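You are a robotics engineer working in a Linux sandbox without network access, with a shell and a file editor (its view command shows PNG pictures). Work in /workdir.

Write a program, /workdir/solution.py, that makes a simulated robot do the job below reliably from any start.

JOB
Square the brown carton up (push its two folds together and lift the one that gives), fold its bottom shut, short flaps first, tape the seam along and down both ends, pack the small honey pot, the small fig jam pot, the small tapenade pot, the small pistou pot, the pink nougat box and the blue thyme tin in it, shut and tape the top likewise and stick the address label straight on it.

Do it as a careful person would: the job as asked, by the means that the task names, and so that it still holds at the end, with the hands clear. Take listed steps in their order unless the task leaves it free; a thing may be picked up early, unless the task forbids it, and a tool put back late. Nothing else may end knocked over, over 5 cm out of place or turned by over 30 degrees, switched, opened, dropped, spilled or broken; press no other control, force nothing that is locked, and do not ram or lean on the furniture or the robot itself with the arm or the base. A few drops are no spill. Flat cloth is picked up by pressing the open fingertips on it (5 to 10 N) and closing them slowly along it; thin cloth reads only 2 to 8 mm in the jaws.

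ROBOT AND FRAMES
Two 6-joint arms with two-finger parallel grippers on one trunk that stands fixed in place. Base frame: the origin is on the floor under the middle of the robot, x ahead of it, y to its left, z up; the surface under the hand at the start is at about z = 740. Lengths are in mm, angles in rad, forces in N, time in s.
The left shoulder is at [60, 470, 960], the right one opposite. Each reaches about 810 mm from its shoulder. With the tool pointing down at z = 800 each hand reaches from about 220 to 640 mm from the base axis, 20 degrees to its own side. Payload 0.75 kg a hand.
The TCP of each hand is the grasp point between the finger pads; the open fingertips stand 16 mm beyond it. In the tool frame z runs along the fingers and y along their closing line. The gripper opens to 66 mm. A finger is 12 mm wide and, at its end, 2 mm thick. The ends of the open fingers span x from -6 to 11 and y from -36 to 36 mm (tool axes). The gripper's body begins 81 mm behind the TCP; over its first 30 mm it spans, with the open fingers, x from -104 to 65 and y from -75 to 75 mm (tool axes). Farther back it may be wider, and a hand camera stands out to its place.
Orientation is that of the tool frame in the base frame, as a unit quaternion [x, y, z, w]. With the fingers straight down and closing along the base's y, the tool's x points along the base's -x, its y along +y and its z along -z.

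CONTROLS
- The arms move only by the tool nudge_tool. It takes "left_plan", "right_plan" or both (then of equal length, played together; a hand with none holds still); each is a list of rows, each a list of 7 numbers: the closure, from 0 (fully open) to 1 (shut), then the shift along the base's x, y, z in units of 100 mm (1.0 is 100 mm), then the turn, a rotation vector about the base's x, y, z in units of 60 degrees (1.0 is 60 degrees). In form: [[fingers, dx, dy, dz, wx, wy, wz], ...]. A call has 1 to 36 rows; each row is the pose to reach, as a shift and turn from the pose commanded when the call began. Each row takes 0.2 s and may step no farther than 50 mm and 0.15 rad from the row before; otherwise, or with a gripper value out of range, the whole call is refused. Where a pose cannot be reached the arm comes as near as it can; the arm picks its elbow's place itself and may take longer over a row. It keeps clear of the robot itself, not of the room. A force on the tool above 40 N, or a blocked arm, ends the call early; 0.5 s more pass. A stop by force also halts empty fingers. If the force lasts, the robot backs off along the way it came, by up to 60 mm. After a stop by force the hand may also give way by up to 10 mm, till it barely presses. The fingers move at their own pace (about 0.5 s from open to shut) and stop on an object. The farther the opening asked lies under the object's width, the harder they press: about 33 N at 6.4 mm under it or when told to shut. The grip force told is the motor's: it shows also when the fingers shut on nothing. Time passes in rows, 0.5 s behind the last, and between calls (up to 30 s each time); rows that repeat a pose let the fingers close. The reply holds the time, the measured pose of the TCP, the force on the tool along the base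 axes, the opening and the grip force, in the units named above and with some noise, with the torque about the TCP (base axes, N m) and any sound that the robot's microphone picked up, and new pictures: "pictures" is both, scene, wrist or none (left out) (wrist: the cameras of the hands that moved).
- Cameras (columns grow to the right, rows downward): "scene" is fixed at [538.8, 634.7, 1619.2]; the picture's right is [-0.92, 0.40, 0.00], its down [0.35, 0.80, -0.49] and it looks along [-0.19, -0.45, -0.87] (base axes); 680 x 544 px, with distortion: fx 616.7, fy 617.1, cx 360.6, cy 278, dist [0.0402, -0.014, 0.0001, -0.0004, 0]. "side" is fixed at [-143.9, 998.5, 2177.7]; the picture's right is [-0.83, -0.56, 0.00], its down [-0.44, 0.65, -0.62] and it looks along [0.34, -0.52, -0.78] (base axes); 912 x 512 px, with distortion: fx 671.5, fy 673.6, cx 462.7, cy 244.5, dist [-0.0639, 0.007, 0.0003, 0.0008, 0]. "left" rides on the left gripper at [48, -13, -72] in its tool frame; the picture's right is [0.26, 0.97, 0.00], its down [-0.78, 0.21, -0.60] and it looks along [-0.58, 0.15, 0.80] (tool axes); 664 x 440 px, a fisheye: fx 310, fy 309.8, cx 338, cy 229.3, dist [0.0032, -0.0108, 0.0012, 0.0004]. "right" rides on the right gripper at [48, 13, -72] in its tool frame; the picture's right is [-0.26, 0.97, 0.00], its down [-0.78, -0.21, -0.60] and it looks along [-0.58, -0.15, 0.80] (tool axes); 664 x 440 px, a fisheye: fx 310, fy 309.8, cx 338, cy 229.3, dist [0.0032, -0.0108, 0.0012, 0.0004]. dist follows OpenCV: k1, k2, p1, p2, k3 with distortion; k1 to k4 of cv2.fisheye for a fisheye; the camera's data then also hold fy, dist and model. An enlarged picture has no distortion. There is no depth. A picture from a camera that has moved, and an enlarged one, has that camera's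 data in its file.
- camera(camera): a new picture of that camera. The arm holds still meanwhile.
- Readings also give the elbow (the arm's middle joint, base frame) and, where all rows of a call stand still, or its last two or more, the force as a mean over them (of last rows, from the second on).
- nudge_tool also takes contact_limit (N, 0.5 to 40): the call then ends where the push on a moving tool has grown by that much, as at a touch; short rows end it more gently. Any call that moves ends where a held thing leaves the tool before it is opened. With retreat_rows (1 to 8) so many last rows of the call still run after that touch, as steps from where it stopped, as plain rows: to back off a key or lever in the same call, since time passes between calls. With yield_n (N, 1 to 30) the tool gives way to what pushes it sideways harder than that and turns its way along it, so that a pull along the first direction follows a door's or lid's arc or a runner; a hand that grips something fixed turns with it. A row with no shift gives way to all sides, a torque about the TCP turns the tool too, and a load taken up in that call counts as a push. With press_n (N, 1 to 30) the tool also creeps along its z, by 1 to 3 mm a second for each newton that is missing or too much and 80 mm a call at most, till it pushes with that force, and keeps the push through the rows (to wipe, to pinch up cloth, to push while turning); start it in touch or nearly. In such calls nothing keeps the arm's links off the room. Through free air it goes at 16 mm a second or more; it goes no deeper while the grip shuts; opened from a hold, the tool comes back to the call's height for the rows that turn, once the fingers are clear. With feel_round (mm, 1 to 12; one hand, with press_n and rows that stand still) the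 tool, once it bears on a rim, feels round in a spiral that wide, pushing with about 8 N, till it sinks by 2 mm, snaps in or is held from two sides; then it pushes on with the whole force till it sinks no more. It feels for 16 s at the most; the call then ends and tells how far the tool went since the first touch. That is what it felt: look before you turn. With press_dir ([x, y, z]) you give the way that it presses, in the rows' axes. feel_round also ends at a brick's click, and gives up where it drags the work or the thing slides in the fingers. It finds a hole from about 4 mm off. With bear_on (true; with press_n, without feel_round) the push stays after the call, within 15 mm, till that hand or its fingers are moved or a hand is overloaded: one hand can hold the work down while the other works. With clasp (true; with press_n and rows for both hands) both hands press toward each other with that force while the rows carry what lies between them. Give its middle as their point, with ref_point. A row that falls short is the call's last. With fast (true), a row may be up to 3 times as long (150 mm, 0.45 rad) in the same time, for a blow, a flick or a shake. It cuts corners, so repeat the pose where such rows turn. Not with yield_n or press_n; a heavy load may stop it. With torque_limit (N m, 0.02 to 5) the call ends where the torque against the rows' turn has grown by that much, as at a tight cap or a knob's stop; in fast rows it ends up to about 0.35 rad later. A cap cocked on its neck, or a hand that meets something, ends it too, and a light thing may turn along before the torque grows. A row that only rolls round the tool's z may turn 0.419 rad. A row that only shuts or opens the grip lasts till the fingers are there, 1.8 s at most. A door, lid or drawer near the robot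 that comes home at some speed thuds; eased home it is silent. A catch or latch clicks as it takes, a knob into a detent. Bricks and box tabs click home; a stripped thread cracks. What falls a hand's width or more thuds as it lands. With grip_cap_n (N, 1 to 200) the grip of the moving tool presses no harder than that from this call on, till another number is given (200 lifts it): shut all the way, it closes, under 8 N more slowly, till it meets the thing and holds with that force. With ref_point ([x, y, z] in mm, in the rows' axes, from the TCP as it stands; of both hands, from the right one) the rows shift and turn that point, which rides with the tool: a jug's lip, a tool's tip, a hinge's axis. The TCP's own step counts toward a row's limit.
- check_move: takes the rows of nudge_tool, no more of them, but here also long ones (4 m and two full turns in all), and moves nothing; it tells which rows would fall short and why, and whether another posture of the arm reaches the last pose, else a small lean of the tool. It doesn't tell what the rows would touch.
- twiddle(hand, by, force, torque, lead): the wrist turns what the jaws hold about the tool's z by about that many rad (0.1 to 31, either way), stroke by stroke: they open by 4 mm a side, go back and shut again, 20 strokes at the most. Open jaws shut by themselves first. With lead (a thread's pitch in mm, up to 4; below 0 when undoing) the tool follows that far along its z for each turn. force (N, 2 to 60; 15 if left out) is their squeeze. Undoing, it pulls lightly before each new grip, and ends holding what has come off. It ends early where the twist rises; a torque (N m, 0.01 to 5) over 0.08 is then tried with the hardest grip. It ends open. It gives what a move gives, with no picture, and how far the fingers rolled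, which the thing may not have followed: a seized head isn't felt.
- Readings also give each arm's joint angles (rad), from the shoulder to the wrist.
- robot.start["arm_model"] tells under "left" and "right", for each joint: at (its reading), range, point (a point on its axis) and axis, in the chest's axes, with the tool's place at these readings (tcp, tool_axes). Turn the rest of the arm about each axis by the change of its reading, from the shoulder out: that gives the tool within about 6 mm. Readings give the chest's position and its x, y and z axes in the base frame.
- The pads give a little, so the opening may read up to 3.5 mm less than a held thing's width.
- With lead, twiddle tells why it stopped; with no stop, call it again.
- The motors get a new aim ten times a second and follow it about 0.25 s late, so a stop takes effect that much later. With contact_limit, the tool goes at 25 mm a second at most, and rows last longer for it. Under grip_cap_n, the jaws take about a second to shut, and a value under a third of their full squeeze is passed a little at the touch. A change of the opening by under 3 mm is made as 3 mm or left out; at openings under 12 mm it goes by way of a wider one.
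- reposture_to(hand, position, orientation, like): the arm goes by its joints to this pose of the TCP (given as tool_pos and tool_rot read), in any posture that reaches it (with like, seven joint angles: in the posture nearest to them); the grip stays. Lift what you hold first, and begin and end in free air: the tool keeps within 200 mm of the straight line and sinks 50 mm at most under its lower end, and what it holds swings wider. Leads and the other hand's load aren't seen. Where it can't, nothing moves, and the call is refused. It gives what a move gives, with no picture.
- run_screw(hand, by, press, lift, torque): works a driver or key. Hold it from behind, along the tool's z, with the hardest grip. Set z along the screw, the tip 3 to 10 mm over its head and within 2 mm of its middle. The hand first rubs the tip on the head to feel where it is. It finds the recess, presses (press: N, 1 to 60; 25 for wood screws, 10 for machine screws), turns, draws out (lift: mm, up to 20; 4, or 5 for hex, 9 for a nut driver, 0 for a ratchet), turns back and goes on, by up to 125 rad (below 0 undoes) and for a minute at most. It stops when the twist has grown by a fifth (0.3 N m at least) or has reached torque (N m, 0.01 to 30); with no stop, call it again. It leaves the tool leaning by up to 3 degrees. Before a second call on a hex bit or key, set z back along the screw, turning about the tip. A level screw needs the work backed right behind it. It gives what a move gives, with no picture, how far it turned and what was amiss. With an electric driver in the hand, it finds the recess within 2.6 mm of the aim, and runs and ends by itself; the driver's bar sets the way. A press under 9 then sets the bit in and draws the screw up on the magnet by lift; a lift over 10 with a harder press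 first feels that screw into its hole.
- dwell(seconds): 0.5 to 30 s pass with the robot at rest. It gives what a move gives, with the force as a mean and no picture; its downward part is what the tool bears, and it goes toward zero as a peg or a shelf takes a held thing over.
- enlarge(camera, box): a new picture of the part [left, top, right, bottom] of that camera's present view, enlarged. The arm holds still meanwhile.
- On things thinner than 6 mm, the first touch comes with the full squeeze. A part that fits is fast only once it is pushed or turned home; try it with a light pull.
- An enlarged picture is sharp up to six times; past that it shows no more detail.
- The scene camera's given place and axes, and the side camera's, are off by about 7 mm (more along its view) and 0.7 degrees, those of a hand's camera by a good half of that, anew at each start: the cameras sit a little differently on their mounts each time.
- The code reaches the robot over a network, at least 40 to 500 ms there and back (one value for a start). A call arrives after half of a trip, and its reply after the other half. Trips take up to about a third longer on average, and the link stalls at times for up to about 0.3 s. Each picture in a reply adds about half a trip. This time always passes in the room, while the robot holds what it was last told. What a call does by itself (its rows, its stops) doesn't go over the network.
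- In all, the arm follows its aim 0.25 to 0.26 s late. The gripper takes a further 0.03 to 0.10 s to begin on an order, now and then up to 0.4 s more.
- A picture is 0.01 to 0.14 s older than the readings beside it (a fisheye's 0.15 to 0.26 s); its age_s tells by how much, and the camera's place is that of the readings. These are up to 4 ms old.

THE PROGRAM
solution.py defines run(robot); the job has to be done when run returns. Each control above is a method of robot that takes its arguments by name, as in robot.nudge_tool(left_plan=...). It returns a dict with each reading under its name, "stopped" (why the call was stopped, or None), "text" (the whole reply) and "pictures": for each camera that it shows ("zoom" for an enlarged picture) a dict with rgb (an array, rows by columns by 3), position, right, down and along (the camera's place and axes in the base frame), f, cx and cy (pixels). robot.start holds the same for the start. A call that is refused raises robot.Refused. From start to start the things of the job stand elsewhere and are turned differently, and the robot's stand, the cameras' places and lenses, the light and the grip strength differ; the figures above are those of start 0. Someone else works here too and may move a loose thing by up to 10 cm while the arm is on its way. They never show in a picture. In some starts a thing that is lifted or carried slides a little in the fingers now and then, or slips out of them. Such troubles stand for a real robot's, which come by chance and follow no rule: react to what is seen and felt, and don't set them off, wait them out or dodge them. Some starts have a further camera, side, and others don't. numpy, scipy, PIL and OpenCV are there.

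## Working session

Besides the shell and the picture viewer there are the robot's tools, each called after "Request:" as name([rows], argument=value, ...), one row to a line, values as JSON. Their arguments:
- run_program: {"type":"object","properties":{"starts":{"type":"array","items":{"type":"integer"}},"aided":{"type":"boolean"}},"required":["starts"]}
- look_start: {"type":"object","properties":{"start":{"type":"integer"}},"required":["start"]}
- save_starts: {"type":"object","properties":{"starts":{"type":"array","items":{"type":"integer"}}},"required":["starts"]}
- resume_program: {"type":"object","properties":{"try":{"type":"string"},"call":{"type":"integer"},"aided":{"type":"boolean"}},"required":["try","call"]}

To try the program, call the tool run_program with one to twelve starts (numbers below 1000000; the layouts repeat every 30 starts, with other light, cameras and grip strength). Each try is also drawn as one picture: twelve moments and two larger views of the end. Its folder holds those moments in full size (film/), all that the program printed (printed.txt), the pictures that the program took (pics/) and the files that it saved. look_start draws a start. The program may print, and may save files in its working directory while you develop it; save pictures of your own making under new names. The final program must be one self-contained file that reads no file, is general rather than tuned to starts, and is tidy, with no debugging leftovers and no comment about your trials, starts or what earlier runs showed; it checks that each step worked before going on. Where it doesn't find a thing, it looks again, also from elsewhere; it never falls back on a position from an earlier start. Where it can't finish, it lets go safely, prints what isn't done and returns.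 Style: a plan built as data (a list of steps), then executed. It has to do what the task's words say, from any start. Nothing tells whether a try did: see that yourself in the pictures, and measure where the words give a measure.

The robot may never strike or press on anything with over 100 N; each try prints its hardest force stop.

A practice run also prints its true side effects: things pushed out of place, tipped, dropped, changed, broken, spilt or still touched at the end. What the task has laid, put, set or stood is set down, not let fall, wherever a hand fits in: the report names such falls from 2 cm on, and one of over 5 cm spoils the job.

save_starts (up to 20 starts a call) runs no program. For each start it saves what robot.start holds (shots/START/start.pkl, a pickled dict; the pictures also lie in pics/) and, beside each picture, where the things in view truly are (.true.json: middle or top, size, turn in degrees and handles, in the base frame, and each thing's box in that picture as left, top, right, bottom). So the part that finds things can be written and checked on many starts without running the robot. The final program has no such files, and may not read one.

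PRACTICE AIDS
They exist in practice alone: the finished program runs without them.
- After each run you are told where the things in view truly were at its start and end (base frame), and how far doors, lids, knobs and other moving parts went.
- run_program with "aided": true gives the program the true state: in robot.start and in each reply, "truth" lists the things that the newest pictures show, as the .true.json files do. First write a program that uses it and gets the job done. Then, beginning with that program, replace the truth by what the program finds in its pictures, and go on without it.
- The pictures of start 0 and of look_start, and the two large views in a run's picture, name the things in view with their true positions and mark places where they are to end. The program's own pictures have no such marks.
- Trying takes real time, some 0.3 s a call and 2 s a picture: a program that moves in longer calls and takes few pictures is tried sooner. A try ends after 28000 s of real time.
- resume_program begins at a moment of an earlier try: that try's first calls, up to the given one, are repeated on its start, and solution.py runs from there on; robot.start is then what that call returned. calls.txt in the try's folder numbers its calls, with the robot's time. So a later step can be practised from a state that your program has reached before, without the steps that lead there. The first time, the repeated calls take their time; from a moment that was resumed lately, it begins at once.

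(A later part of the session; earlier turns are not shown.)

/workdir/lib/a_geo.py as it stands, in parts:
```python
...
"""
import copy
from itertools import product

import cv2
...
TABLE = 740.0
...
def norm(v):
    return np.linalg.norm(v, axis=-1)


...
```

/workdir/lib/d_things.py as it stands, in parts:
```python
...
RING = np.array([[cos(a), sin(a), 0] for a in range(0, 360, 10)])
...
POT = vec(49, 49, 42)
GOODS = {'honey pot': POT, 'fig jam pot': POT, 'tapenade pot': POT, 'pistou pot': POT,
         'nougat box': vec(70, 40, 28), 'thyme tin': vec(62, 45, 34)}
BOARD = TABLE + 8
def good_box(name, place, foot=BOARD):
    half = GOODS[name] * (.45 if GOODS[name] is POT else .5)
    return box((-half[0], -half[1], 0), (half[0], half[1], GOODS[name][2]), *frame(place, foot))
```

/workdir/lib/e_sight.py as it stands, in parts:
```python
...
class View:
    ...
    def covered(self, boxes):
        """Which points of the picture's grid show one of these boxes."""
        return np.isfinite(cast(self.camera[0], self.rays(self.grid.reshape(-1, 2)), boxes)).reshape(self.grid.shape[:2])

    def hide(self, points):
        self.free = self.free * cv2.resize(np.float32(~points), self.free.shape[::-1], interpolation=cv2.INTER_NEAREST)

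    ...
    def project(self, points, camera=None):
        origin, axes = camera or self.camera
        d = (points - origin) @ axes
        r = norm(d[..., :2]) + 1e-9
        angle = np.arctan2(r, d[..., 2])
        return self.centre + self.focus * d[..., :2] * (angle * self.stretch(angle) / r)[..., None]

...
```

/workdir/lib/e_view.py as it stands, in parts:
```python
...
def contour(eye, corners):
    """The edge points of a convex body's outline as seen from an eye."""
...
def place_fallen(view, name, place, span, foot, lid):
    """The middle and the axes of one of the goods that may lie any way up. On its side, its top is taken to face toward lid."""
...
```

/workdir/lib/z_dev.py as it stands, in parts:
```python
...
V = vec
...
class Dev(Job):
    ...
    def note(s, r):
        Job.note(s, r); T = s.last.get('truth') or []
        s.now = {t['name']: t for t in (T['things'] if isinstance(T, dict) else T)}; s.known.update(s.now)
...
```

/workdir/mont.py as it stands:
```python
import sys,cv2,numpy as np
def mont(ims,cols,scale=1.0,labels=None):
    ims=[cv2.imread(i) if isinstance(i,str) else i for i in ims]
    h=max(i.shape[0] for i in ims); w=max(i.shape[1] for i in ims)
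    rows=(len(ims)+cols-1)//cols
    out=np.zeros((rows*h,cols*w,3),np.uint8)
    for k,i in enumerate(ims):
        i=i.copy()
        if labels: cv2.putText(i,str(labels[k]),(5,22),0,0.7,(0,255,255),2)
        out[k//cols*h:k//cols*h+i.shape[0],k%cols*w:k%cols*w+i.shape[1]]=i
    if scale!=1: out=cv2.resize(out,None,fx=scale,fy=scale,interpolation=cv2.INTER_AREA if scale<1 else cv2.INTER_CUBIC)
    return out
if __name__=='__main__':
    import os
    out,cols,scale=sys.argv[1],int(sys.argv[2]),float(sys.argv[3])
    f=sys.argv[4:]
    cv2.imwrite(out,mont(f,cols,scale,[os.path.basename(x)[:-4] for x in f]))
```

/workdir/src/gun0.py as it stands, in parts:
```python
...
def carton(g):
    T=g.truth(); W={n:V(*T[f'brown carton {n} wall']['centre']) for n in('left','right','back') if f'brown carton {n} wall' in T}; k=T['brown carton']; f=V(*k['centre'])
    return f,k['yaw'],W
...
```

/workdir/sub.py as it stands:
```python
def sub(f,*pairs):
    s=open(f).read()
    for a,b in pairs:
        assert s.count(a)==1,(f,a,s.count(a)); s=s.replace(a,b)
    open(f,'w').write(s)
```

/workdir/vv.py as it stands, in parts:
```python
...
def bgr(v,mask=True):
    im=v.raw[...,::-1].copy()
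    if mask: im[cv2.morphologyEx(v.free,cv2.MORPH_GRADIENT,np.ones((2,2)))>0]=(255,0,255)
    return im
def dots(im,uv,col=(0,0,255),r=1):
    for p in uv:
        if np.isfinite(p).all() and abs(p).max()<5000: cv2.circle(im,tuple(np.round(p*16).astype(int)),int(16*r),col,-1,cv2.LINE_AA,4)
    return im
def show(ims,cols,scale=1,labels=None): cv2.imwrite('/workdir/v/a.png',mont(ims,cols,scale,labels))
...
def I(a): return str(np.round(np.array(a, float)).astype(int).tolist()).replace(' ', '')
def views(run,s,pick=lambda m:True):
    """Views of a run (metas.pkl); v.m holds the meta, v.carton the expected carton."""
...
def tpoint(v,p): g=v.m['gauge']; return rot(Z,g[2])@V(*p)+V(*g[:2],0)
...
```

```bash
cd /workdir && cat lib/z_dev.py; echo ------; cat exp/over.py; echo ------; cat mk3.sh; echo -----; cat vv.py; echo ----; cat t106.py
```

```text
import pickle, time, traceback
np.set_printoptions(precision=1, suppress=True, linewidth=200)
V = vec
def I(a): return str(np.round(np.array(a, float)).astype(int).tolist()).replace(' ', '')
class Dev(Job):
    class Blank: camera = (X, EYE3); free = np.ones((9, 9), np.float32); project = lambda s, p: 0 * p[:, :2] + 3
    def __init__(s, robot):
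        s.n = 0; s.log = {}; s.metas = {}; s.top = False; s.gauge = np.zeros(3); s.step = 0; s.known = {}; s.tag = ''; s.trace = []
        Job.__init__(s, robot); s.note({})
        if STATE:
            arms = STATE.pop('arms'); s.__dict__.update(STATE)
            for h in HANDS: s.arms[h].__dict__.update(arms[h])
            s.note({})
    def note(s, r):
        Job.note(s, r); T = s.last.get('truth') or []
        s.now = {t['name']: t for t in (T['things'] if isinstance(T, dict) else T)}; s.known.update(s.now)
    def call(s, name, **k):
        r = Job.call(s, name, **k); s.n += 1
        extra = [l for l in r['text'].split('\n') if l and not l.startswith(('stops so far', 'stopped in', 'clock', 'left_', 'right_', 'chest', 'left joints', 'right joints'))]
        s.trace.append(dict(n=s.n, step=s.step, name=name, t=s.last['clock'], extra=extra, truth=s.now, goal={h: a.goal for h, a in s.arms.items()}, lag={h: s.lag(h) for h in HANDS}, pose={h: a.pose() for h, a in s.arms.items()}, gap={h: a.gap for h, a in s.arms.items()}, force={h: s.last[h + '_ft_force'] for h in HANDS}, torque={h: s.last[h + '_ft_torque'] for h in HANDS}, rlag=s.lag('right', -GUN_HOLD @ GUN_GRIP), grasp={h: s.last[h + '_grasp_force'] for h in HANDS}))
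        if r['stopped']: print(f'#{s.n} STOPPED', end=' ')
        return r
    def go(s, *a, **k):
        Job.go(s, *a, **k); s.trace[-1].update(lag={h: s.lag(h) for h in HANDS}, rlag=s.lag('right', -GUN_HOLD @ GUN_GRIP))
    def lag(s, *a): return np.zeros(3) if DRY else Job.lag(s, *a)
    def save(s):
        s.log[s.n] = pickle.dumps({**{k: v for k, v in s.__dict__.items() if k not in ('robot', 'guesses', 'last', 'log', 'metas', 'trace', 'arms', 'carton', 'now')}, 'carton': s.carton and s.carton.__dict__, 'arms': {h: a.__dict__ for h, a in s.arms.items()}})
        if not DRY: pickle.dump(s.log, open('states.pkl', 'wb')); pickle.dump(s.metas, open('metas.pkl', 'wb')); pickle.dump(s.trace, open('trace.pkl', 'wb'))
    def view(s, hand):
        s.call('dwell', seconds=.5); pic = s.call('camera', camera=hand)['pictures'][hand]
        s.metas[s.n] = dict(h=hand, tag=s.tag, step=s.step, pic={k: v for k, v in pic.items() if k != 'rgb'}, truth=s.now, gauge=s.gauge, top=s.top, flat=s.flat, gun=s.gun, label=s.label, goods=dict(s.goods),
                            carton=s.carton and dict(s.carton.__dict__), **{k: {h: getattr(a, k) for h, a in s.arms.items()} for k in ('q', 'gap', 'errors', 'cargo', 'grip')})
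        return Dev.Blank() if DRY else View(s.arms[hand], s.arms[OTHER[hand]], pic)
    def rows(s, ways, step, turn, start='goal'):
        r = Job.rows(s, ways, step, turn, start)
        if start == 'goal': s.watch(r)
        return r
    def watch(s, rows):
        if not DRY: return
        Qs = {h: s.arms[h].follow(rows[h], s.arms[h].q) for h in rows}
        for h, Q in Qs.items():
            a = s.arms[h]; gap = 66 * (1 - rows[h][-1][2]) if not len(a.cargo) else 30; w = {}
            if ((Q < LIMITS[:, 0] + .03) | (Q > LIMITS[:, 1] - .03)).any() or abs(Q[:, 4]).min() < .25 or Q[:, 2].min() < .72 or abs(np.diff(Q, axis=0, prepend=a.q[None])).max() > .5: NEAR.append((s.step, h[0], 'LIMIT', int(np.degrees(min(np.minimum(Q - LIMITS[:, 0], LIMITS[:, 1] - Q).min(), abs(Q[:, 4]).min() - .25, Q[:, 2].min() - .72))), s.n, I(np.degrees(Q[[0, -1]]))))
            for name, bs in s.things.items():
                if name not in SKIP and name != PLAN[s.step][2].get('name') and (name, PLAN[s.step][1]) != ('gun', 'take_gun') and (name, PLAN[s.step][1]) != ('gun', 'stow_gun'):
                    d = a.room(Q, bs, gap).min()
                    if d < 8: NEAR.append((s.step, h[0], name, round(d), s.n, ''))
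            o = OTHER[h]; d = min(a.room(Q[k:k + 1], s.arms[o].boxes(Qs[o][k] if o in Qs else None), gap).min() for k in range(0, len(Q), 2))
            if d < 12 and PLAN[s.step][1] != 'tape': NEAR.append((s.step, h[0], 'arm', round(d), s.n, ''))
    # ---- truth in the calibrated frame
    def point(s, p): return rot(Z, s.gauge[2]) @ V(*p) + V(*s.gauge[:2], 0)
    def place(s, name, turn=0, off=(0, 0, 0)):
        t = s.known[name]; a = t['yaw'] + turn + s.gauge[2]; return V(*(s.point(t['centre']) + rot(Z, a) @ off)[:2], a)
    def true_carton(s, k):
        ends = ('top', 'bottom') if s.top else ('bottom', 'top'); W = dict(left='front', right='back', far='right' if s.top else 'left', near='left' if s.top else 'right'); T = s.now
        def make(x): return k.but(k.middle[:2] + x[:2], rot(Z, x[2]) @ k.axes, x[3])
        def res(x):
            c = make(x); r = [x / 1000]
            for n, w in W.items():
                t = T.get('brown carton' + (f' {w} wall' if w != 'front' else ''))
                if t: r.append(c.wall(n)[0] - s.point(t['centre']))
                for e, end in zip((1, -1), ends):
                    t = T.get(f'brown carton {w} {end} flap')
                    if t: r.append(c.flap(n, 0, e)[0] - s.point(t['pivot']))
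            return np.concatenate(r)
        o = least_squares(res, np.zeros(4)); c = make(o.x)
        return c.but(**{n: T[f'brown carton {w} {ends[0]} flap']['now'] for n, w in W.items() if f'brown carton {w} {ends[0]} flap' in T}), o.x, abs(o.fun).max(), len(o.fun) // 3 - 1
    def calibrate(s):
        if DRY:
            s.things['unknown'] = []; s.flat = s.place('brown carton', 90); s.things['carton'] = flat_boxes(s.flat); return
        s.tag = 'cal'; Job.calibrate(s)
        if not s.known: return
        t = s.place('brown carton', 90); s.gauge[2] = s.flat[2] - t[2]; s.gauge[:2] = s.flat[:2] - s.point(V(*t[:2], 0))[:2]
    def look(s, hand, *a):
        s.tag = 'look'; return Job.look(s, hand, *a)
    def other_end(s): Job.other_end(s); s.top = True
    def true_good(s, n):
        name = [m for m in s.known if n in m][0]; t = s.known[name]; p = s.place(name, 90 * (t['size'][0] < t['size'][1])); p[2] *= GOODS[n] is not POT; return p
def noted(tag, *args):
    if not DRY: m = G.metas[G.n]; m['tag'] = tag; m.setdefault('asked', []).append((tag, *args))
def near(p, place, span): return p if (abs(p - place)[:2] <= np.broadcast_to(span, 3)[:2]).all() else None
REAL = dict(flat=place_flat, carton=place_carton, gun=place_gun, label=place_label, good=place_good, tape=is_taped, aside=roller_aside)
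def report(what, f, name, true, lim=(5, 5, 2.5)):
    if f is None: print(f'({what} unseen #{G.n})', end=' ')
    elif any(name in n for n in G.now):
        e = f - true(); e[2] = wrap(e[2], 180)
        if (abs(e) > lim).any(): print(f'({what} err {I(e)} #{G.n})', end=' ')
    return f
def place_flat(view, place):
    noted('flat', place)
    return place if DRY else report('flat', REAL['flat'](view, place), 'carton back wall', lambda: G.place('brown carton', 90))
def place_carton(view, carton, guesses):
    noted('carton')
    if DRY: return carton
    c = REAL['carton'](view, carton, guesses)
    if c is None: print(f'(carton unseen #{G.n})', end=' '); return c
    d = np.r_[(c.middle - carton.middle)[:2], np.degrees(logm(c.axes @ carton.axes.T))[2], c.skew, [c.flaps[n] - carton.flaps[n] for n in FLAPS]]
    if (abs(d) > (20, 20, 5, 8, 9, 9, 6, 6)).any(): print(f'(carton off {I(d)})', end=' ')
    if G.now:
        t, x, r, n = G.true_carton(c); e = np.r_[-x[:3], c.skew - x[3], [c.flaps[n] - t.flaps[n] for n in FLAPS]]
        if n > 2 and (r > 6 or (abs(e) > (5, 6.5, 2.2, 4, 9, 9, 7, 7)).any()): print(f'(carton err {I(e)} res {r:.0f} #{G.n})', end=' ')
    return c
def place_gun(view, place, span):
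    noted('gun', place, span)
    if not DRY: return report('gun', REAL['gun'](view, place, span), 'tape gun', lambda: G.place('red tape gun', 0, (141.5, -50.5, 0)), (8, 8, 2.5))
    if 'red tape gun' not in G.known: G.known['red tape gun'] = dict(centre=V(*G.known['address label']['centre']) + (-52 - 40 * (SN % 3 - 1), -141, 0), yaw=0)
    return G.place('red tape gun', 0, (141.5, -50.5, 0))
def place_label(view, place, span, level=LABEL_TOP):
    noted('label', place, span, level)
    if DRY: return G.place('address label', 90) if level == LABEL_TOP else place
    f = report('label', REAL['label'](view, place, span, level), 'address label', lambda: G.place('address label', 90))
    if level != LABEL_TOP and f is not None: print('label', I(f - place), end=' ')
    return f
def place_good(view, name, place, span, foot):
    noted('good', name, place, span, foot)
    if DRY: return V(*place[:2], 0) if foot != BOARD else G.true_good(name)
    f = REAL['good'](view, name, place, span, foot)
    if f is None and span > 50 and name != PLAN[G.step][2].get('name'): return f
    if f is not None and foot != BOARD and norm(f[:2] - place[:2]) > 8: print(f'(in {I(f[:2] - place[:2])})', end=' ')
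    return report(name, f, name, lambda: G.true_good(name), (5, 5, 4))
def is_taped(view, carton, part):
    noted('tape', part); ok = DRY or REAL['tape'](view, carton, part)
    if not ok: print(f'({part} unseen #{G.n})', end=' ')
    return ok
def roller_aside(view, carton, x, z, e):
    noted('roller', x, z)
    if DRY: return 6
    y = REAL['aside'](view, carton, x, z, e); k = G.now.get('red tape gun'); t = ''
    if k:
        R = G.arms['right'].pose()[1] @ GUN_GRIP.T; h = G.point(k['handles'][0]); d = unit(G.point(k['centre']) - h); w = unit(R[:, 2] - d * (R[:, 2] @ d)); u = rot(w, -10.36) @ d
        t = I((h + 234.5 * u - 33.5 * np.cross(w, u) - carton.at(0, 0, RIM + 14)) @ carton.axes)
    print(f'roller{y:.0f}{"?" * (y is e)}{t}', end=' '); return y
REAL['top'] = top_aside
def top_aside(view, carton):
    noted('top')
    if DRY: return 0
    y = REAL['top'](view, carton); f = [t for n, t in G.now.items() if n in [f'brown carton {w} {"top" if G.top else "bottom"} flap' for w in ('front', 'back')]]
    t = np.mean([(lambda y: y - 48.5 * np.sign(y))(((G.point(t['centre']) - carton.middle) @ carton.axes)[1]) for t in f] or [99])
    print(f'sway{y:.0f}/{t:.0f}', end=' '); return y
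NEAR = []; SKIP = ('carton', 'table')
def run(robot):
    global G
    G = g = Dev(robot)
    if isinstance(g.carton, dict): k = Carton((0, 0), EYE3); k.__dict__.update(g.carton); g.carton = k
    if STATE and 'holding' not in STATE: g.holding = PLAN[g.step][1] in ('take_gun', 'tape')
    try:
        for g.step in range(g.step, min(LAST + 1, len(PLAN))):
            g.save(); print(f'{g.step}#{g.n}', end=' ')
            if not g.attempt(*PLAN[g.step]):
                print('\nDRY TROUBLE' if DRY else 'GAVE UP', g.step, g.n); g.give_up(); g.n += .5; return
        g.step += 1; print(f'[end] #{g.n} {g.last["clock"]:.0f}s')
    finally: g.save()
------
# practice only: let the good go at a row of the carry
DROPS = {}
_go = Dev.go
def go(s, *a, **k):
    arm, name = s.arms['left'], PLAN[s.step][2].get('name')
    if name and arm.load and DROPS.get(name) and isinstance(k.get('left'), list) and len(k['left']) == 6 and not DRY:
        n = DROPS.pop(name); rows = Job.rows(s, {'left': k['left']}, 25, 6)['left'][:n]
        _go(s, left=[(p, R, g if j < n - 2 else .1, f) for j, (p, R, g, f) in enumerate(rows)], step=26, turn=6.1, limits={'grip_cap_n': 200})
        s.call('dwell', seconds=2); arm.unload(); raise Trouble(f'dropped at {I(arm.tip())}')
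    return _go(s, *a, **k)
Dev.go = go
def pack(s, name, spot, grips):
    DROPS[name] = int(np.random.default_rng(s.n).integers(9, 15))
    try: s.fetch(name, s.carton.at(*spot, CARD / 2 - SHORT_RIM), grips)
    except Trouble as t: print(name, t)
    s.packed[name] = s.carton.middle; s.withdraw('left')
    for where in ((V(430, 350, 770), 170, 70, 420), (None, 100, 65, 260), (None, 160, 60, 260)):
        t = [t for n, t in s.known.items() if n.endswith(name)][0]
        try: s.look('left', V(*t['centre']) if where[0] is None else where[0], *where[1:]); noted('fallen', name)
        except Trouble as e: print(e)
    print({k: v for k, v in t.items() if k not in ('box', 'name', 'handles')})
Dev.pack = pack
------
#!/bin/bash
# mk3.sh LAST [run call start] : dev build into solution.py (extra overrides from exp/over.py)
cd /workdir; cat lib/[a-y]_*.py lib/z_dev.py > solution.py
python3 - "$1" "$2" "$3" "$4" >> solution.py <<'P'
import sys,pickle,glob
print('DRY=False; LAST=%s'%sys.argv[1])
if not sys.argv[2]: print('STATE=None')
else:
    d=glob.glob('runs/%03d_start%s'%(int(sys.argv[2]),sys.argv[4]))[0]
    print('STATE=pickle.loads(%r)'%pickle.load(open(d+'/states.pkl','rb'))[int(sys.argv[3])])
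P
[ -f exp/over.py ] && cat exp/over.py >> solution.py
true
-----
from off import *
from mont import mont
def load_views(run,s):
    L=pickle.load(open('runs/%03d_start%d/views.pkl'%(run,s),'rb')); A={h:Arm(h) for h in HANDS}; out=[]
    for d in L:
        for h in HANDS:
            A[h].q=d['q'][h]; A[h].gap=d['gap'][h]; A[h].grip=1-min(d['gap'][h],66)/66
            if 'errors' in d: A[h].errors=d['errors'][h].copy(); A[h].cargo=d['cargo'][h]
        pic={**d['pic'],'rgb':cv2.imdecode(d['pic']['rgb'],1)}; v=View(A[d['h']],A[OTHER[d['h']]],pic); v.raw=pic['rgb']; v.tag=d['tag']; v.truth=d['truth']; v.d=d; out.append(v)
    return out,A
def bgr(v,mask=True):
    im=v.raw[...,::-1].copy()
    if mask: im[cv2.morphologyEx(v.free,cv2.MORPH_GRADIENT,np.ones((2,2)))>0]=(255,0,255)
    return im
def dots(im,uv,col=(0,0,255),r=1):
    for p in uv:
        if np.isfinite(p).all() and abs(p).max()<5000: cv2.circle(im,tuple(np.round(p*16).astype(int)),int(16*r),col,-1,cv2.LINE_AA,4)
    return im
def show(ims,cols,scale=1,labels=None): cv2.imwrite('/workdir/v/a.png',mont(ims,cols,scale,labels))
if os.path.exists('/workdir/v/a.png'): os.remove('/workdir/v/a.png')
def I(a): return str(np.round(np.array(a, float)).astype(int).tolist()).replace(' ', '')
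def views(run,s,pick=lambda m:True):
    """Views of a run (metas.pkl); v.m holds the meta, v.carton the expected carton."""
    d='/workdir/runs/%03d_start%d/'%(run,s); M=pickle.load(open(d+'metas.pkl','rb')); F=[f for f in sorted(glob.glob(d+'pics/*.png')) if not os.path.basename(f).startswith('000')]; out=[]
    for (n,m),f in zip(M.items(),F[-len(M):]):
        if not pick(m): continue
        A={h:Arm(h) for h in HANDS}
        for h in HANDS:
            for k in('q','gap','errors','cargo','grip'): setattr(A[h],k,m[k][h])
        pic={**m['pic'],'rgb':cv2.imread(f)[...,::-1]}; v=View(A[m['h']],A[OTHER[m['h']]],pic); v.raw=pic['rgb']; v.m=m; v.tag=m['tag']; v.n=n; v.name=f'{run}/{s}/{m["step"]}'; v.carton=None
        if m['carton']: v.carton=Carton((0,0),EYE3); v.carton.__dict__.update(m['carton'])
        out.append(v)
    return out
def tpoint(v,p): g=v.m['gauge']; return rot(Z,g[2])@V(*p)+V(*g[:2],0)
def tplace(v,name,turn=0,off=(0,0,0)):
    t=[t for n,t in v.m['truth'].items() if n.endswith(name)]
    if not t: return None
    t=t[0]; a=t['yaw']+turn+v.m['gauge'][2]; return V(*(tpoint(v,t['centre'])+rot(Z,a)@off)[:2],a)
----
# t106.py RUN S : crops of fallen goods
from vv import *
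ims=[];L=[]
for v in views(int(sys.argv[1]),int(sys.argv[2]),lambda m:m['tag']=='fallen'):
    name=v.m['asked'][0][1]; t=[t for n,t in v.m['truth'].items() if n.endswith(name)]
    if not t or not t[0]['tilt']: continue
    p=tpoint(v,t[0]['centre']); w=int(310*80/norm(p-v.camera[0]))
    ims.append(cv2.resize(cv2.getRectSubPix(bgr(v,False),(2*w,2*w),tuple(v.project(p))),(260,260),interpolation=cv2.INTER_CUBIC)); L.append(f'{name[:5]}#{v.n}')
show(ims,6,1,L)
T=pickle.load(open('runs/%03d_start%s/trace.pkl'%(int(sys.argv[1]),sys.argv[2]),'rb')); last=None
for t in T:
    c=t['truth'].get('brown carton')
    if c and (last is None or norm(V(*c['centre'])-last)>3): last=V(*c['centre']); print(t['n'],t['name'],last,c['yaw'])
```

```bash
cd /workdir && grep -n "least_squares" lib/*.py | cut -c1-140; cat off.py; cat t97.py t98.py; cat dry3.py; ls runs | tail -30
```

```text
lib/a_geo.py:11:from scipy.optimize import least_squares
lib/z_dev.py:67:        o = least_squares(res, np.zeros(4)); c = make(o.x)
# offline kinematics: lib + true layouts
import glob,json,pickle,sys,os,time
exec(''.join(open(f).read() for f in sorted(glob.glob('/workdir/lib/[a-y]_*.py'))))
V=vec; np.set_printoptions(precision=1,suppress=True,linewidth=200)
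def layout(s):
    T={}
    for f in glob.glob(f'/workdir/shots/{s}/pics/*.true.json'):
        for t in json.load(open(f))['things']: T[t['name']]=t
    return T
def world(s):
    L=layout(s); w={'table': [box((150, -1000, 600), (1100, 1000, TABLE))],'stand': [box((-200, -620, 700), (165, 620, 833))]}
    w['goods']=[(V(*t['centre']),rot(Z,t['yaw']),V(*t['size'])/2) for n,t in L.items() if n.startswith(('small','pink','blue'))]
    t=L['address label']; R=rot(Z,t['yaw']+90); o=V(*t['centre'])
    w['feeder']=[box((-32,-60,-75),(88,60,1),o,R),box((-55,-46,-2),(55,46,1),o,R)]
    return w
ARMS={h:Arm(h) for h in HANDS}
def clear(h,poses,w,gap=None,q=None):
    a=ARMS[h]; a.q=V(0,0,1.5,0,1,0); Q=a.follow(poses,a.posture_for(poses))
    return {n:int(a.room(Q,b,gap).min()) for n,b in w.items()},Q
# t97.py part : goods detection with brightened views
from vv import *
part=int(sys.argv[1]); out=[]; G=place_good.__globals__; fo=G['place_by_outline']; used=[]
def spy(*a): used.append(1); return fo(*a)
G['place_by_outline']=spy
D=[d for d in sorted(glob.glob('runs/0[89]*_start*')) if int(d[5:8]) in(85,92,99) and os.path.exists(d+'/metas.pkl')]
for d in D[part::2]:
    run,s=int(d[5:8]),int(d.split('start')[1])
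    for v in views(run,s,lambda m:m['tag']=='good'):
        A=[a for a in v.m['asked'] if a[0]=='good' and a[1] in PALE]
        if v.m['step'] in(16,17,18) and len(v.m['asked'])>1: continue
        for g in (1,1.5) if run<99 else (1.01,):
            v.rgb=cv2.GaussianBlur(np.minimum(v.raw.astype(np.float32)*g,255),(0,0),.7)
            for _,name,place,span,foot in A:
                used.clear(); t0=time.time(); f=place_good(v,name,place,span,foot); t=tplace(v,name)
                if t is not None and name in('nougat box','thyme tin'): t[2]+=90*(lambda q:q[0]<q[1])([x for n,x in v.m['truth'].items() if n.endswith(name)][0]['size'])
                out.append(dict(v=(run,s,v.n),g=g,name=name,span=span,foot=foot,true=t,label=None if used else f,body=f if used else None,f=f,t=time.time()-t0))
pickle.dump(out,open('burnt%d.pkl'%part,'wb'))
from vv import *
R=sum((pickle.load(open('burnt%d.pkl'%k,'rb')) for k in(0,1)),[])
for g in sorted({r['g'] for r in R}):
  for name in PALE:
    o=[]
    for kind,sel in(('wide',lambda r:r['span']>50 and r['foot']==BOARD),('hover',lambda r:r['span']<50 and r['foot']==BOARD),('in',lambda r:r['foot']!=BOARD)):
        Q=[r for r in R if r['g']==g and r['name']==name and sel(r) and r['true'] is not None]; t=f'{kind} {len(Q)}:'
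        for k in('label','body','f'):
            ok=[r for r in Q if r[k] is not None]
            e=[(norm((r[k]-r['true'])[:2]),abs(wrap(r[k][2]-r['true'][2],180))*(GOODS[name] is not POT)) for r in ok]
            bad=[(round(d),round(a)) for d,a in e if d>9 or a>7]
            t+=f" {k[0]}{len(ok)}{str(bad[:4]).replace(' ','') if bad else ''}"
        o.append(t)
    print(g,name[:6],' | '.join(o))
print('time',np.mean([r['t'] for r in R]))
# dry run of solution.py on a kinematic mock: dry3.py starts... ; summary of near misses
import os,sys,pickle,io,contextlib,glob,json,time
from multiprocessing import Pool
src=open('/workdir/solution.py').read(); os.makedirs('/tmp/dry',exist_ok=True); os.chdir('/tmp/dry')
def one(SN):
    s0=pickle.load(open(f'/workdir/shots/{SN%30}/start.pkl','rb')); LAY={t['name']:t for f in glob.glob(f'/workdir/shots/{SN%30}/pics/*.true.json') for t in json.load(open(f))['things']}
    G={'SN':SN}; exec(compile(src,'/workdir/solution.py','exec'),G); G['DRY']=True; globals().update({k:v for k,v in G.items() if not k.startswith('__')})
    class Mock:
        Refused=ValueError
        def __init__(m):
            m.start=dict(s0); S=STATE or {}; m.start['truth']=list((S.get('known') or LAY).values()); m.t=0; m.a={h:Arm(h) for h in HANDS}
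            if S: m.c={h:S['arms'][h]['command'] for h in HANDS}; near={h:S['arms'][h]['q'] for h in HANDS}
            else: m.c={h:(V(*s0[h+'_tool_pos']),Rotation.from_quat(s0[h+'_tool_rot']).as_matrix()) for h in HANDS}; near={h:V(0,0,0,0,1,0) for h in HANDS}
            m.q={h:m.a[h].read_joints(*m.c[h],near[h]) for h in HANDS}; m.g={h:66 for h in HANDS}; m.start.update(m.r()); m.dev=None
        def r(m,**k):
            o={'stopped':None,'text':'','clock':m.t,'truth':m.start['truth'],'pictures':{**s0['pictures'],'zoom':s0['pictures']['scene']}}
            d=getattr(m,'dev',None)
            for h in HANDS:
                q=2*m.q[h]-(d.arms[h].lead(m.q[h],d.arms[h].push) if d else m.a[h].lead(m.q[h])); p,R=m.a[h].read_pose(q); gap=m.g[h]
                if d and gap<1:
                    _,me,ar=PLAN[d.step]
                    if me=='pack': gap=GOODS[ar['name']][1]-2
                    if me in ("swing","fold_long","spread"): gap=2.3
                    if h=='right' and me in('take_gun','tape','put_gun'): gap=22
                o.update({h+'_tool_pos':p,h+'_tool_rot':Rotation.from_matrix(R).as_quat(),h+'_joint angles':np.insert(q,2,0),h+'_ft_force':[0,0,0],h+'_ft_torque':[0,0,0],h+'_finger_gap':gap,h+'_grasp_force':28})
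            return o
        def nudge_tool(m,**k):
            m.dev=sys._getframe(1).f_locals['self']
            for h in HANDS:
                if h+'_plan' in k:
                    p,R=m.c[h]
                    for w in k[h+'_plan']:
                        c=(p+100*V(*w[1:4]),expm(np.radians(60)*V(*w[4:]))@R)
                        if norm(c[0]-m.c[h][0])>50 or norm(logm(c[1]@m.c[h][1].T))>.15: print('DRY REFUSED row too long',h,c[0])
                        m.c[h]=c; m.q[h]=m.a[h].read_joints(*m.c[h],m.q[h]); m.g[h]=66*(1-w[0])
            m.t+=.9+.2*len(k.get('left_plan') or k['right_plan']); return m.r()
        def reposture_to(m,hand,position,orientation,like):
            m.dev=sys._getframe(1).f_locals['self']
            m.c[hand]=(V(*position),Rotation.from_quat(orientation).as_matrix()); m.q[hand]=m.a[hand].read_joints(*m.c[hand],np.delete(like,2)); m.t+=2.5; return m.r()
        def __getattr__(m,n):
            if n=='dev': raise AttributeError
            return lambda **k:m.r()
    b=io.StringIO(); t=time.time()
    try:
        with contextlib.redirect_stdout(b): M=Mock(); run(M)
    except Exception:
        import traceback; b.write('DRY '+traceback.format_exc()[-700:].replace('\n','\nDRY '))
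    return SN,[l[4:200] for l in b.getvalue().split('\n') if l.startswith('DRY')]+[l[l.index('Could'):][:150] for l in b.getvalue().split('\n') if 'Could' in l],G['NEAR'],M.t,time.time()-t
if __name__=='__main__':
    S=[int(a) for a in sys.argv[1:]] or range(30); W={}
    with Pool(2) as p: R=p.map(one,S,1)
    pickle.dump(R,open('/tmp/dry/out.pkl','wb'))
    print('sim %.0f s, cpu %.0f s'%(R[0][3],R[0][4]))
    for s,lines,near,_,_ in R:
        for l in lines: print(s,l)
        for step,h,name,d,n,more in near: w=W.setdefault((step,h,name),{}); w[s]=min(w.get(s,(99,)),(d,n,more))
    for k in sorted(W):
        w=sorted(W[k].items(),key=lambda x:x[1]); print(*k,len(w),' '.join(f'{s}:{d[0]}' for s,d in w[:5]),'#%d'%w[0][1][1],w[0][1][2])
092_start5037
092_start5038
092_start5039
093_start5034
094_start5034
095_start6001
095_start6002
095_start6005
095_start6009
095_start6013
095_start6016
095_start6019
095_start6021
095_start6024
095_start6027
097_start6016
098_start6016
099_start6016
100_start6016
101_start8010
101_start8013
101_start8016
101_start8019
101_start8022
101_start8025
101_start8028
101_start8031
101_start8034
101_start8037
102_start6016
```

```bash
cd /workdir && cat t81.py; python3 t106.py 102 6016 | head -30
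```

```text
# t81.py RUN starts : close-ups of an unaided run
import sys,glob,json,os,re,cv2,numpy as np
run=int(sys.argv[1]); rows=[]
def load(f):
    c=json.load(open(f[:-4]+'.json')); c['f_']=f; c['h']=f.split('_')[-1][0]; return c
def crop(c,target,half):
    im=cv2.imread(c['f_']); p=np.array(c['position']); A=np.array([c[k] for k in('right','down','along')]); z=target-p; d=np.linalg.norm(z); z/=d
    up=np.array([1.,0,0]) if z[2]<-.8 else np.array([0,0,1.]); x=np.cross(z,up); x/=np.linalg.norm(x); y=np.cross(z,x)
    u,v=np.meshgrid(np.linspace(-1,1,200)*half/d,np.linspace(-.85,.85,170)*half/d); r=(z+u[...,None]*x+v[...,None]*y)@A.T
    n=np.hypot(r[...,0],r[...,1])+1e-9; a=np.arctan2(n,r[...,2])
    return cv2.remap(im,np.float32(c['cx']+c['f']*r[...,0]*a/n),np.float32(c['cy']+c['f']*r[...,1]*a/n),cv2.INTER_CUBIC)
for s in sys.argv[2:]:
    C=[load(f) for f in sorted(glob.glob('runs/%03d_start%s/pics/*.png'%(run,s))) if not os.path.basename(f).startswith('000')]
    seq=''.join(c['h'] for c in C); M=[m for m in re.finditer('rr+(l{6,})',seq) if m.start()>15]; row=[]
    def pick(cs,target,near):
        def off(c):
            d=target-np.array(c['position']); n=np.linalg.norm(d); return abs(n-near)/40+abs(np.degrees(np.arccos(d@c['along']/n))-18)/8
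        return min(cs,key=off)
    first=[m for m in M if len(m.group(1))>=6][0]; last=M[-1]
    for m,mid in((first,np.array([397,-42,928.])),(last,np.array([404,-30,833.]))):
        cs=[c for c in C[m.start(1)+3:m.start(1)+10] if c['h']=='l']
        near=[c for c in cs if c['position'][0]<mid[0]-150 and c['position'][2]<mid[2]+140]; far=[c for c in cs if c['position'][0]>mid[0]+125]
        row+=[crop(cs[0],mid,135),crop(near[0] if near else cs[1],mid+[-108,0,-30],80),crop(far[-1] if far else cs[2],mid+[108,0,-30],80)]
        if m is first:
            t=np.array([400,75,780.]); top=[c for c in C[m.end(1):last.start()]+C[m.start(1):m.end(1)] if c['h']=='l' and np.hypot(*(np.array(c['position'])-t)[:2])<115 and c['position'][2]<1130]
            row.append(crop(max(top,key=lambda c:c['f_']),t,135))
    row.append(crop(C[-1],mid,135)); r=np.hstack(row); cv2.putText(r,s,(2,14),0,.5,(0,0,255),2); rows.append(r)
cv2.imwrite('v/a.png',np.vstack(rows))
285 reposture_to [405. 172. 787.] 0.0
345 nudge_tool [391. 118. 787.] 9.0
```

```bash
cd /workdir && python3 - <<'E'
from sub import sub
sub('lib/a_geo.py',("import copy\n","import copy\nfrom contextlib import suppress\n"),("from scipy.optimize import least_squares\n",""))
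sub('lib/z_dev.py',("import pickle, time, traceback\n","import pickle, time, traceback\nfrom scipy.optimize import least_squares\n"))
sub('off.py',("import glob,json,pickle,sys,os,time\n","import glob,json,pickle,sys,os,time\nfrom scipy.optimize import least_squares\n"))
E
sed -i 's/place_by_outline/place_burnt/g' t97.py
python3 t81.py 101 8010 8013 8016 8019 8022 && cp v/a.png v/b.png && python3 t81.py 101 8025 8028 8031 8037
```

```text
(no output)
```

View /workdir/v/b.png

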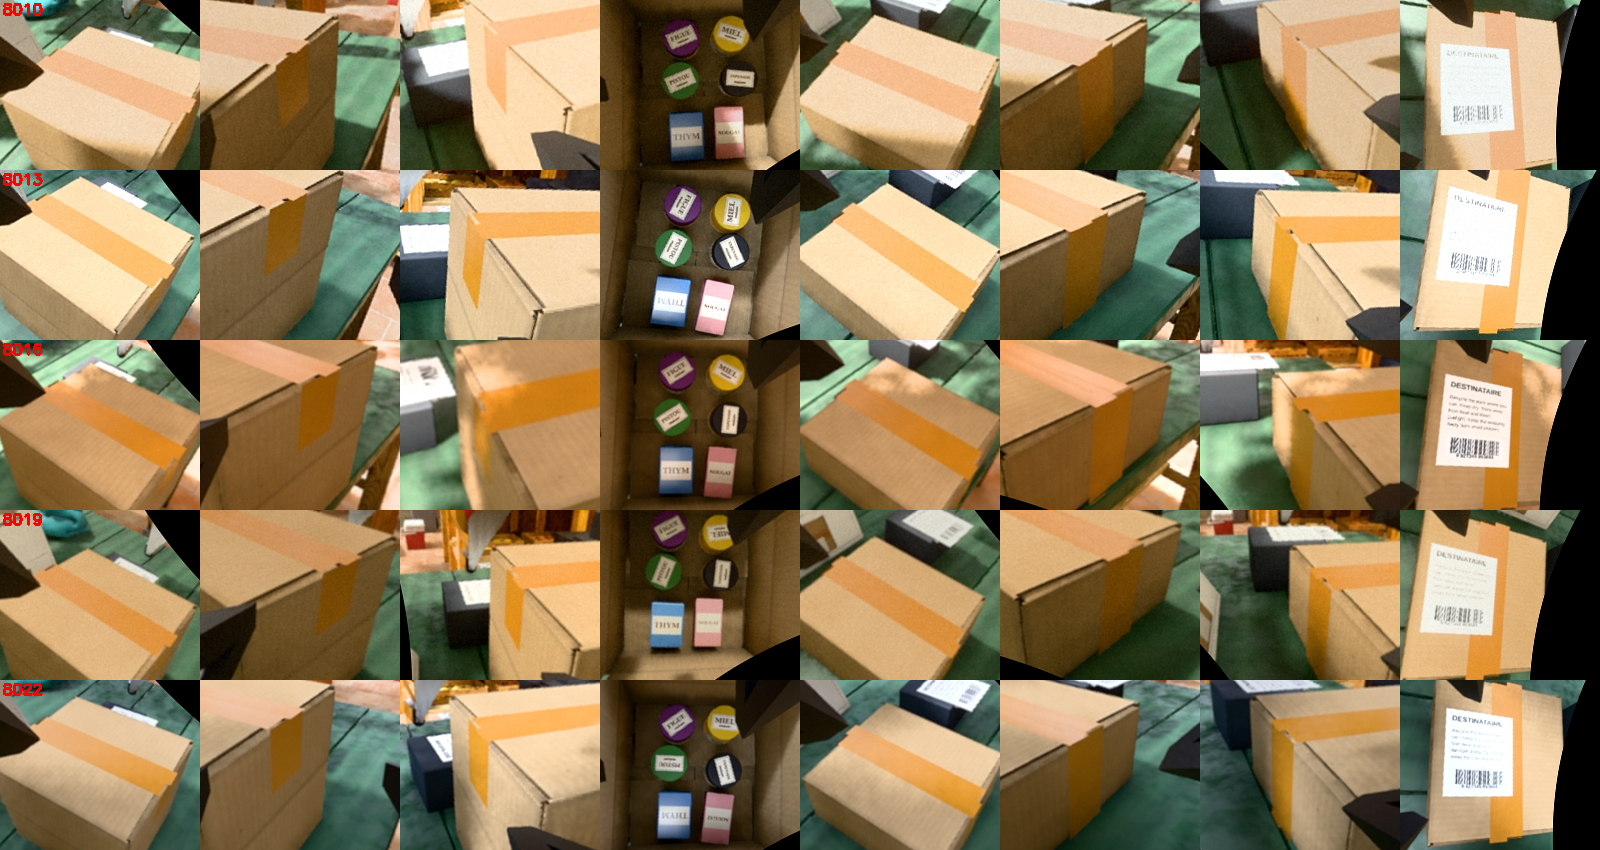

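View /workdir/v/a.png

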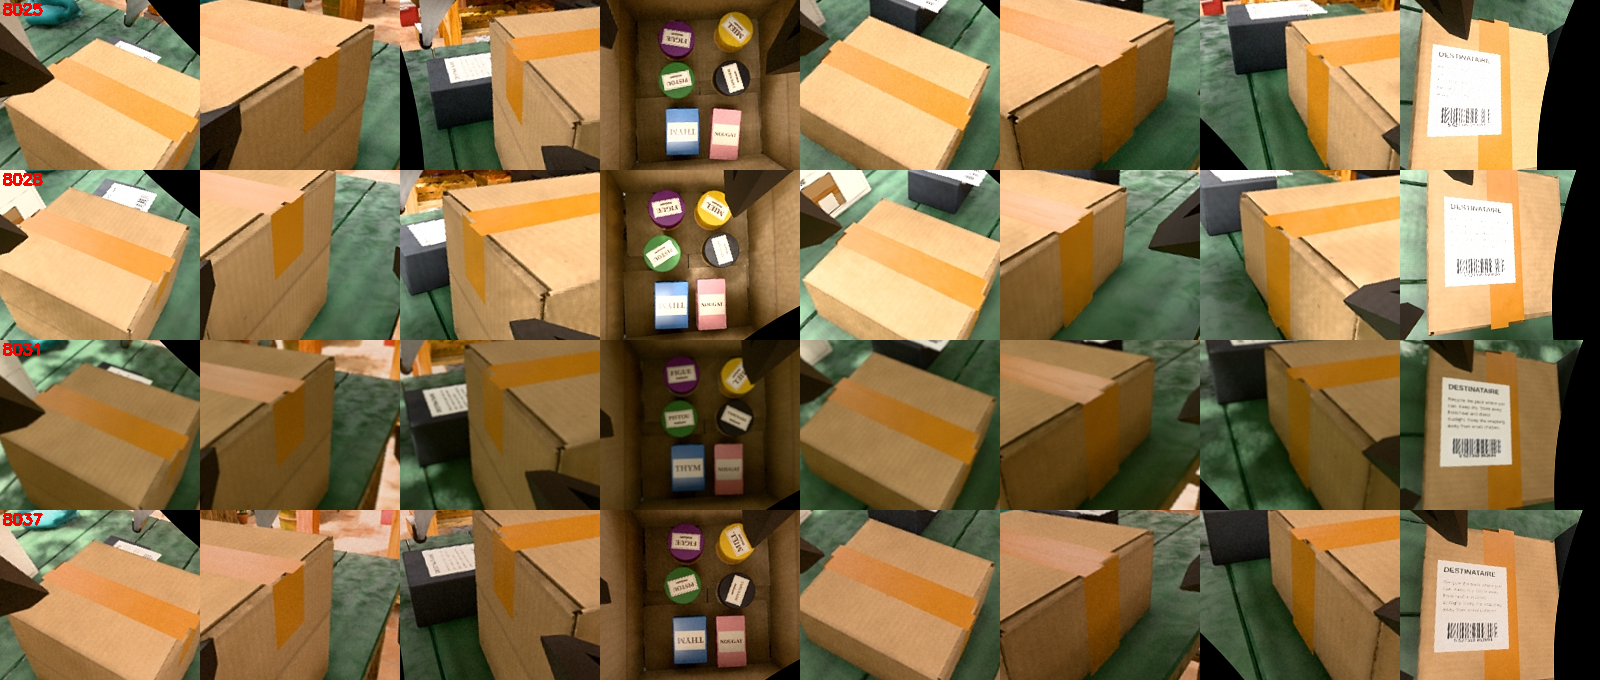

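```bash
cd /workdir && cat > t107.py <<'E'
# t107.py RUN S : place_fallen on views tagged 'fallen'
from vv import *
ims=[];L=[]
for v in views(int(sys.argv[1]),int(sys.argv[2]),lambda m:m['tag']=='fallen'):
    name=v.m['asked'][0][1]; t=[t for n,t in v.m['truth'].items() if n.endswith(name)]
    if not t: print(name,'not in view'); continue
    t=t[0]; p=tpoint(v,t['centre']); far=norm(p-v.camera[0])>330
    boxes=v.carton.boxes()+[good_box(n,q) for n,q in v.m['goods'].items() if list(GOODS).index(n)>list(GOODS).index(name)]
    v.hide(v.covered(boxes)); t0=time.time()
    foot=BOARD if far else (BOARD if p[2]-(24.5 if 'pot' in name and 45<t['tilt']<135 else GOODS[name][2]/2)>744 else TABLE)
    f=place_fallen(v,name,V(430,360) if far else p[:2]+(8,-6),280 if far else 30,foot,Z)
    print(v.n,name[:5],'far' if far else 'near',I(p),t['yaw'],t['tilt'],'->',None if f is None else (I(f[0]-p),np.round(f[1][:,2],2)),'%.1fs'%(time.time()-t0))
    im=bgr(v)
    if f is not None:
        size=GOODS[name]; rim = RING[::3] * size / 2 if size is POT else np.array([(x, y, 0) for x in (-.5, .5) for y in (-.5, .5)]) * size
        dots(im,v.project(contour(v.camera[0],np.vstack([rim-size*Z/2,rim+size*Z/2])@f[1].T+f[0])[0]),r=.6)
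    w=int(310*80/norm(p-v.camera[0]))
    ims.append(cv2.resize(cv2.getRectSubPix(im,(2*w,2*w),tuple(v.project(p))),(260,260),interpolation=cv2.INTER_CUBIC)); L.append(f'{name[:5]}#{v.n}')
show(ims,6,1,L)
E
export OMP_NUM_THREADS=1; python3 t107.py 102 6016
```

```text
303 honey far [368,313,772] -125.0 90 -> None 1.0s
306 honey near [368,313,772] -125.0 90 -> ('[12,-7,0]', array([-0.8,  0.5,  0. ])) 1.0s
309 honey near [368,313,772] -125.0 90 -> None 1.0s
328 fig j far [530,408,765] -77.0 90 -> None 1.0s
331 fig j near [530,408,765] -77.0 90 -> ('[2,-2,0]', array([1. , 0.2, 0. ])) 1.0s
334 fig j near [530,408,765] -77.0 90 -> None 1.0s
353 tapen far [307,140,764] -147.0 90 -> None 1.0s
356 tapen near [307,140,764] -147.0 90 -> None 1.0s
361 tapen near [307,140,764] -147.0 90 -> None 1.0s
376 pisto far [435,379,769] -15.0 0 -> ('[5,-1,0]', array([0., 0., 1.])) 1.2s
379 pisto near [435,379,769] -15.0 0 -> ('[2,-4,0]', array([0., 0., 1.])) 1.2s
382 pisto near [435,379,769] -15.0 0 -> None 1.0s
402 nouga far [322,290,762] -13.0 0 -> None 2.6s
405 nouga near [322,290,762] -13.0 0 -> ('[2,0,0]', array([0., 0., 1.])) 3.6s
408 nouga near [322,290,762] -13.0 0 -> ('[2,0,0]', array([0., 0., 1.])) 3.6s
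431 thyme far [436,264,765] -53.0 0 -> None 2.6s
434 thyme near [436,264,765] -53.0 0 -> None 2.6s
437 thyme near [436,264,765] -53.0 0 -> ('[2,0,0]', array([0., 0., 1.])) 2.7s
```

View /workdir/v/a.png

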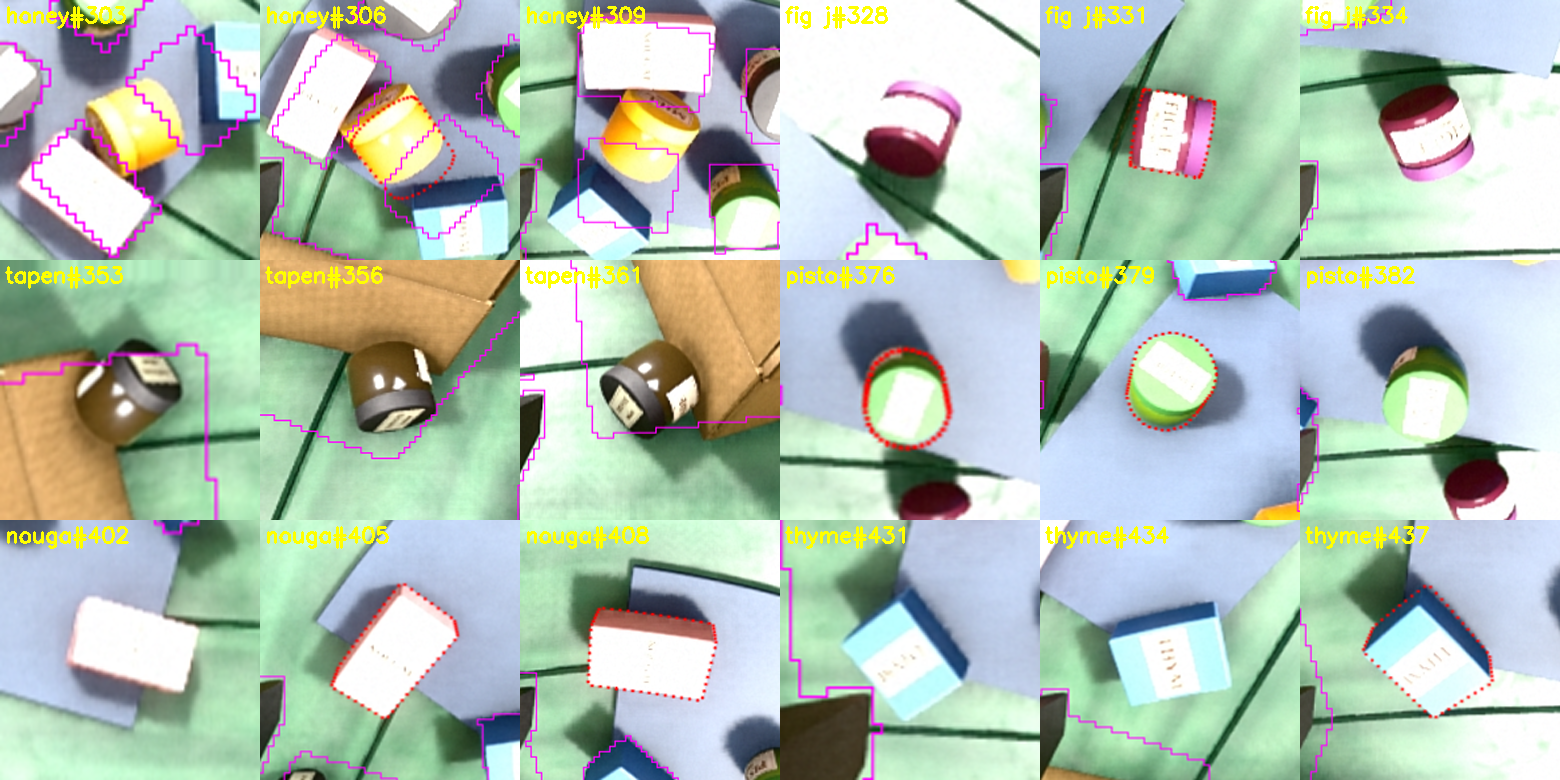

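```bash
cd /workdir && python3 - <<'E'
from sub import sub
sub('lib/z_dev.py',("            s.note({})\n    def note","            s.note({}); s.spots = s.spots or [p[:2] for p in s.goods.values()]\n    def note"))
E
sed -i 's/integers(9, 15)/integers(11, 16)/' exp/over.py; cp exp/over.py exp/drop_views.py; ./mk3.sh 20 92 284 5029; python3 -c "compile(open('solution.py').read(),'s','exec')"
```

```text
(no output)
```

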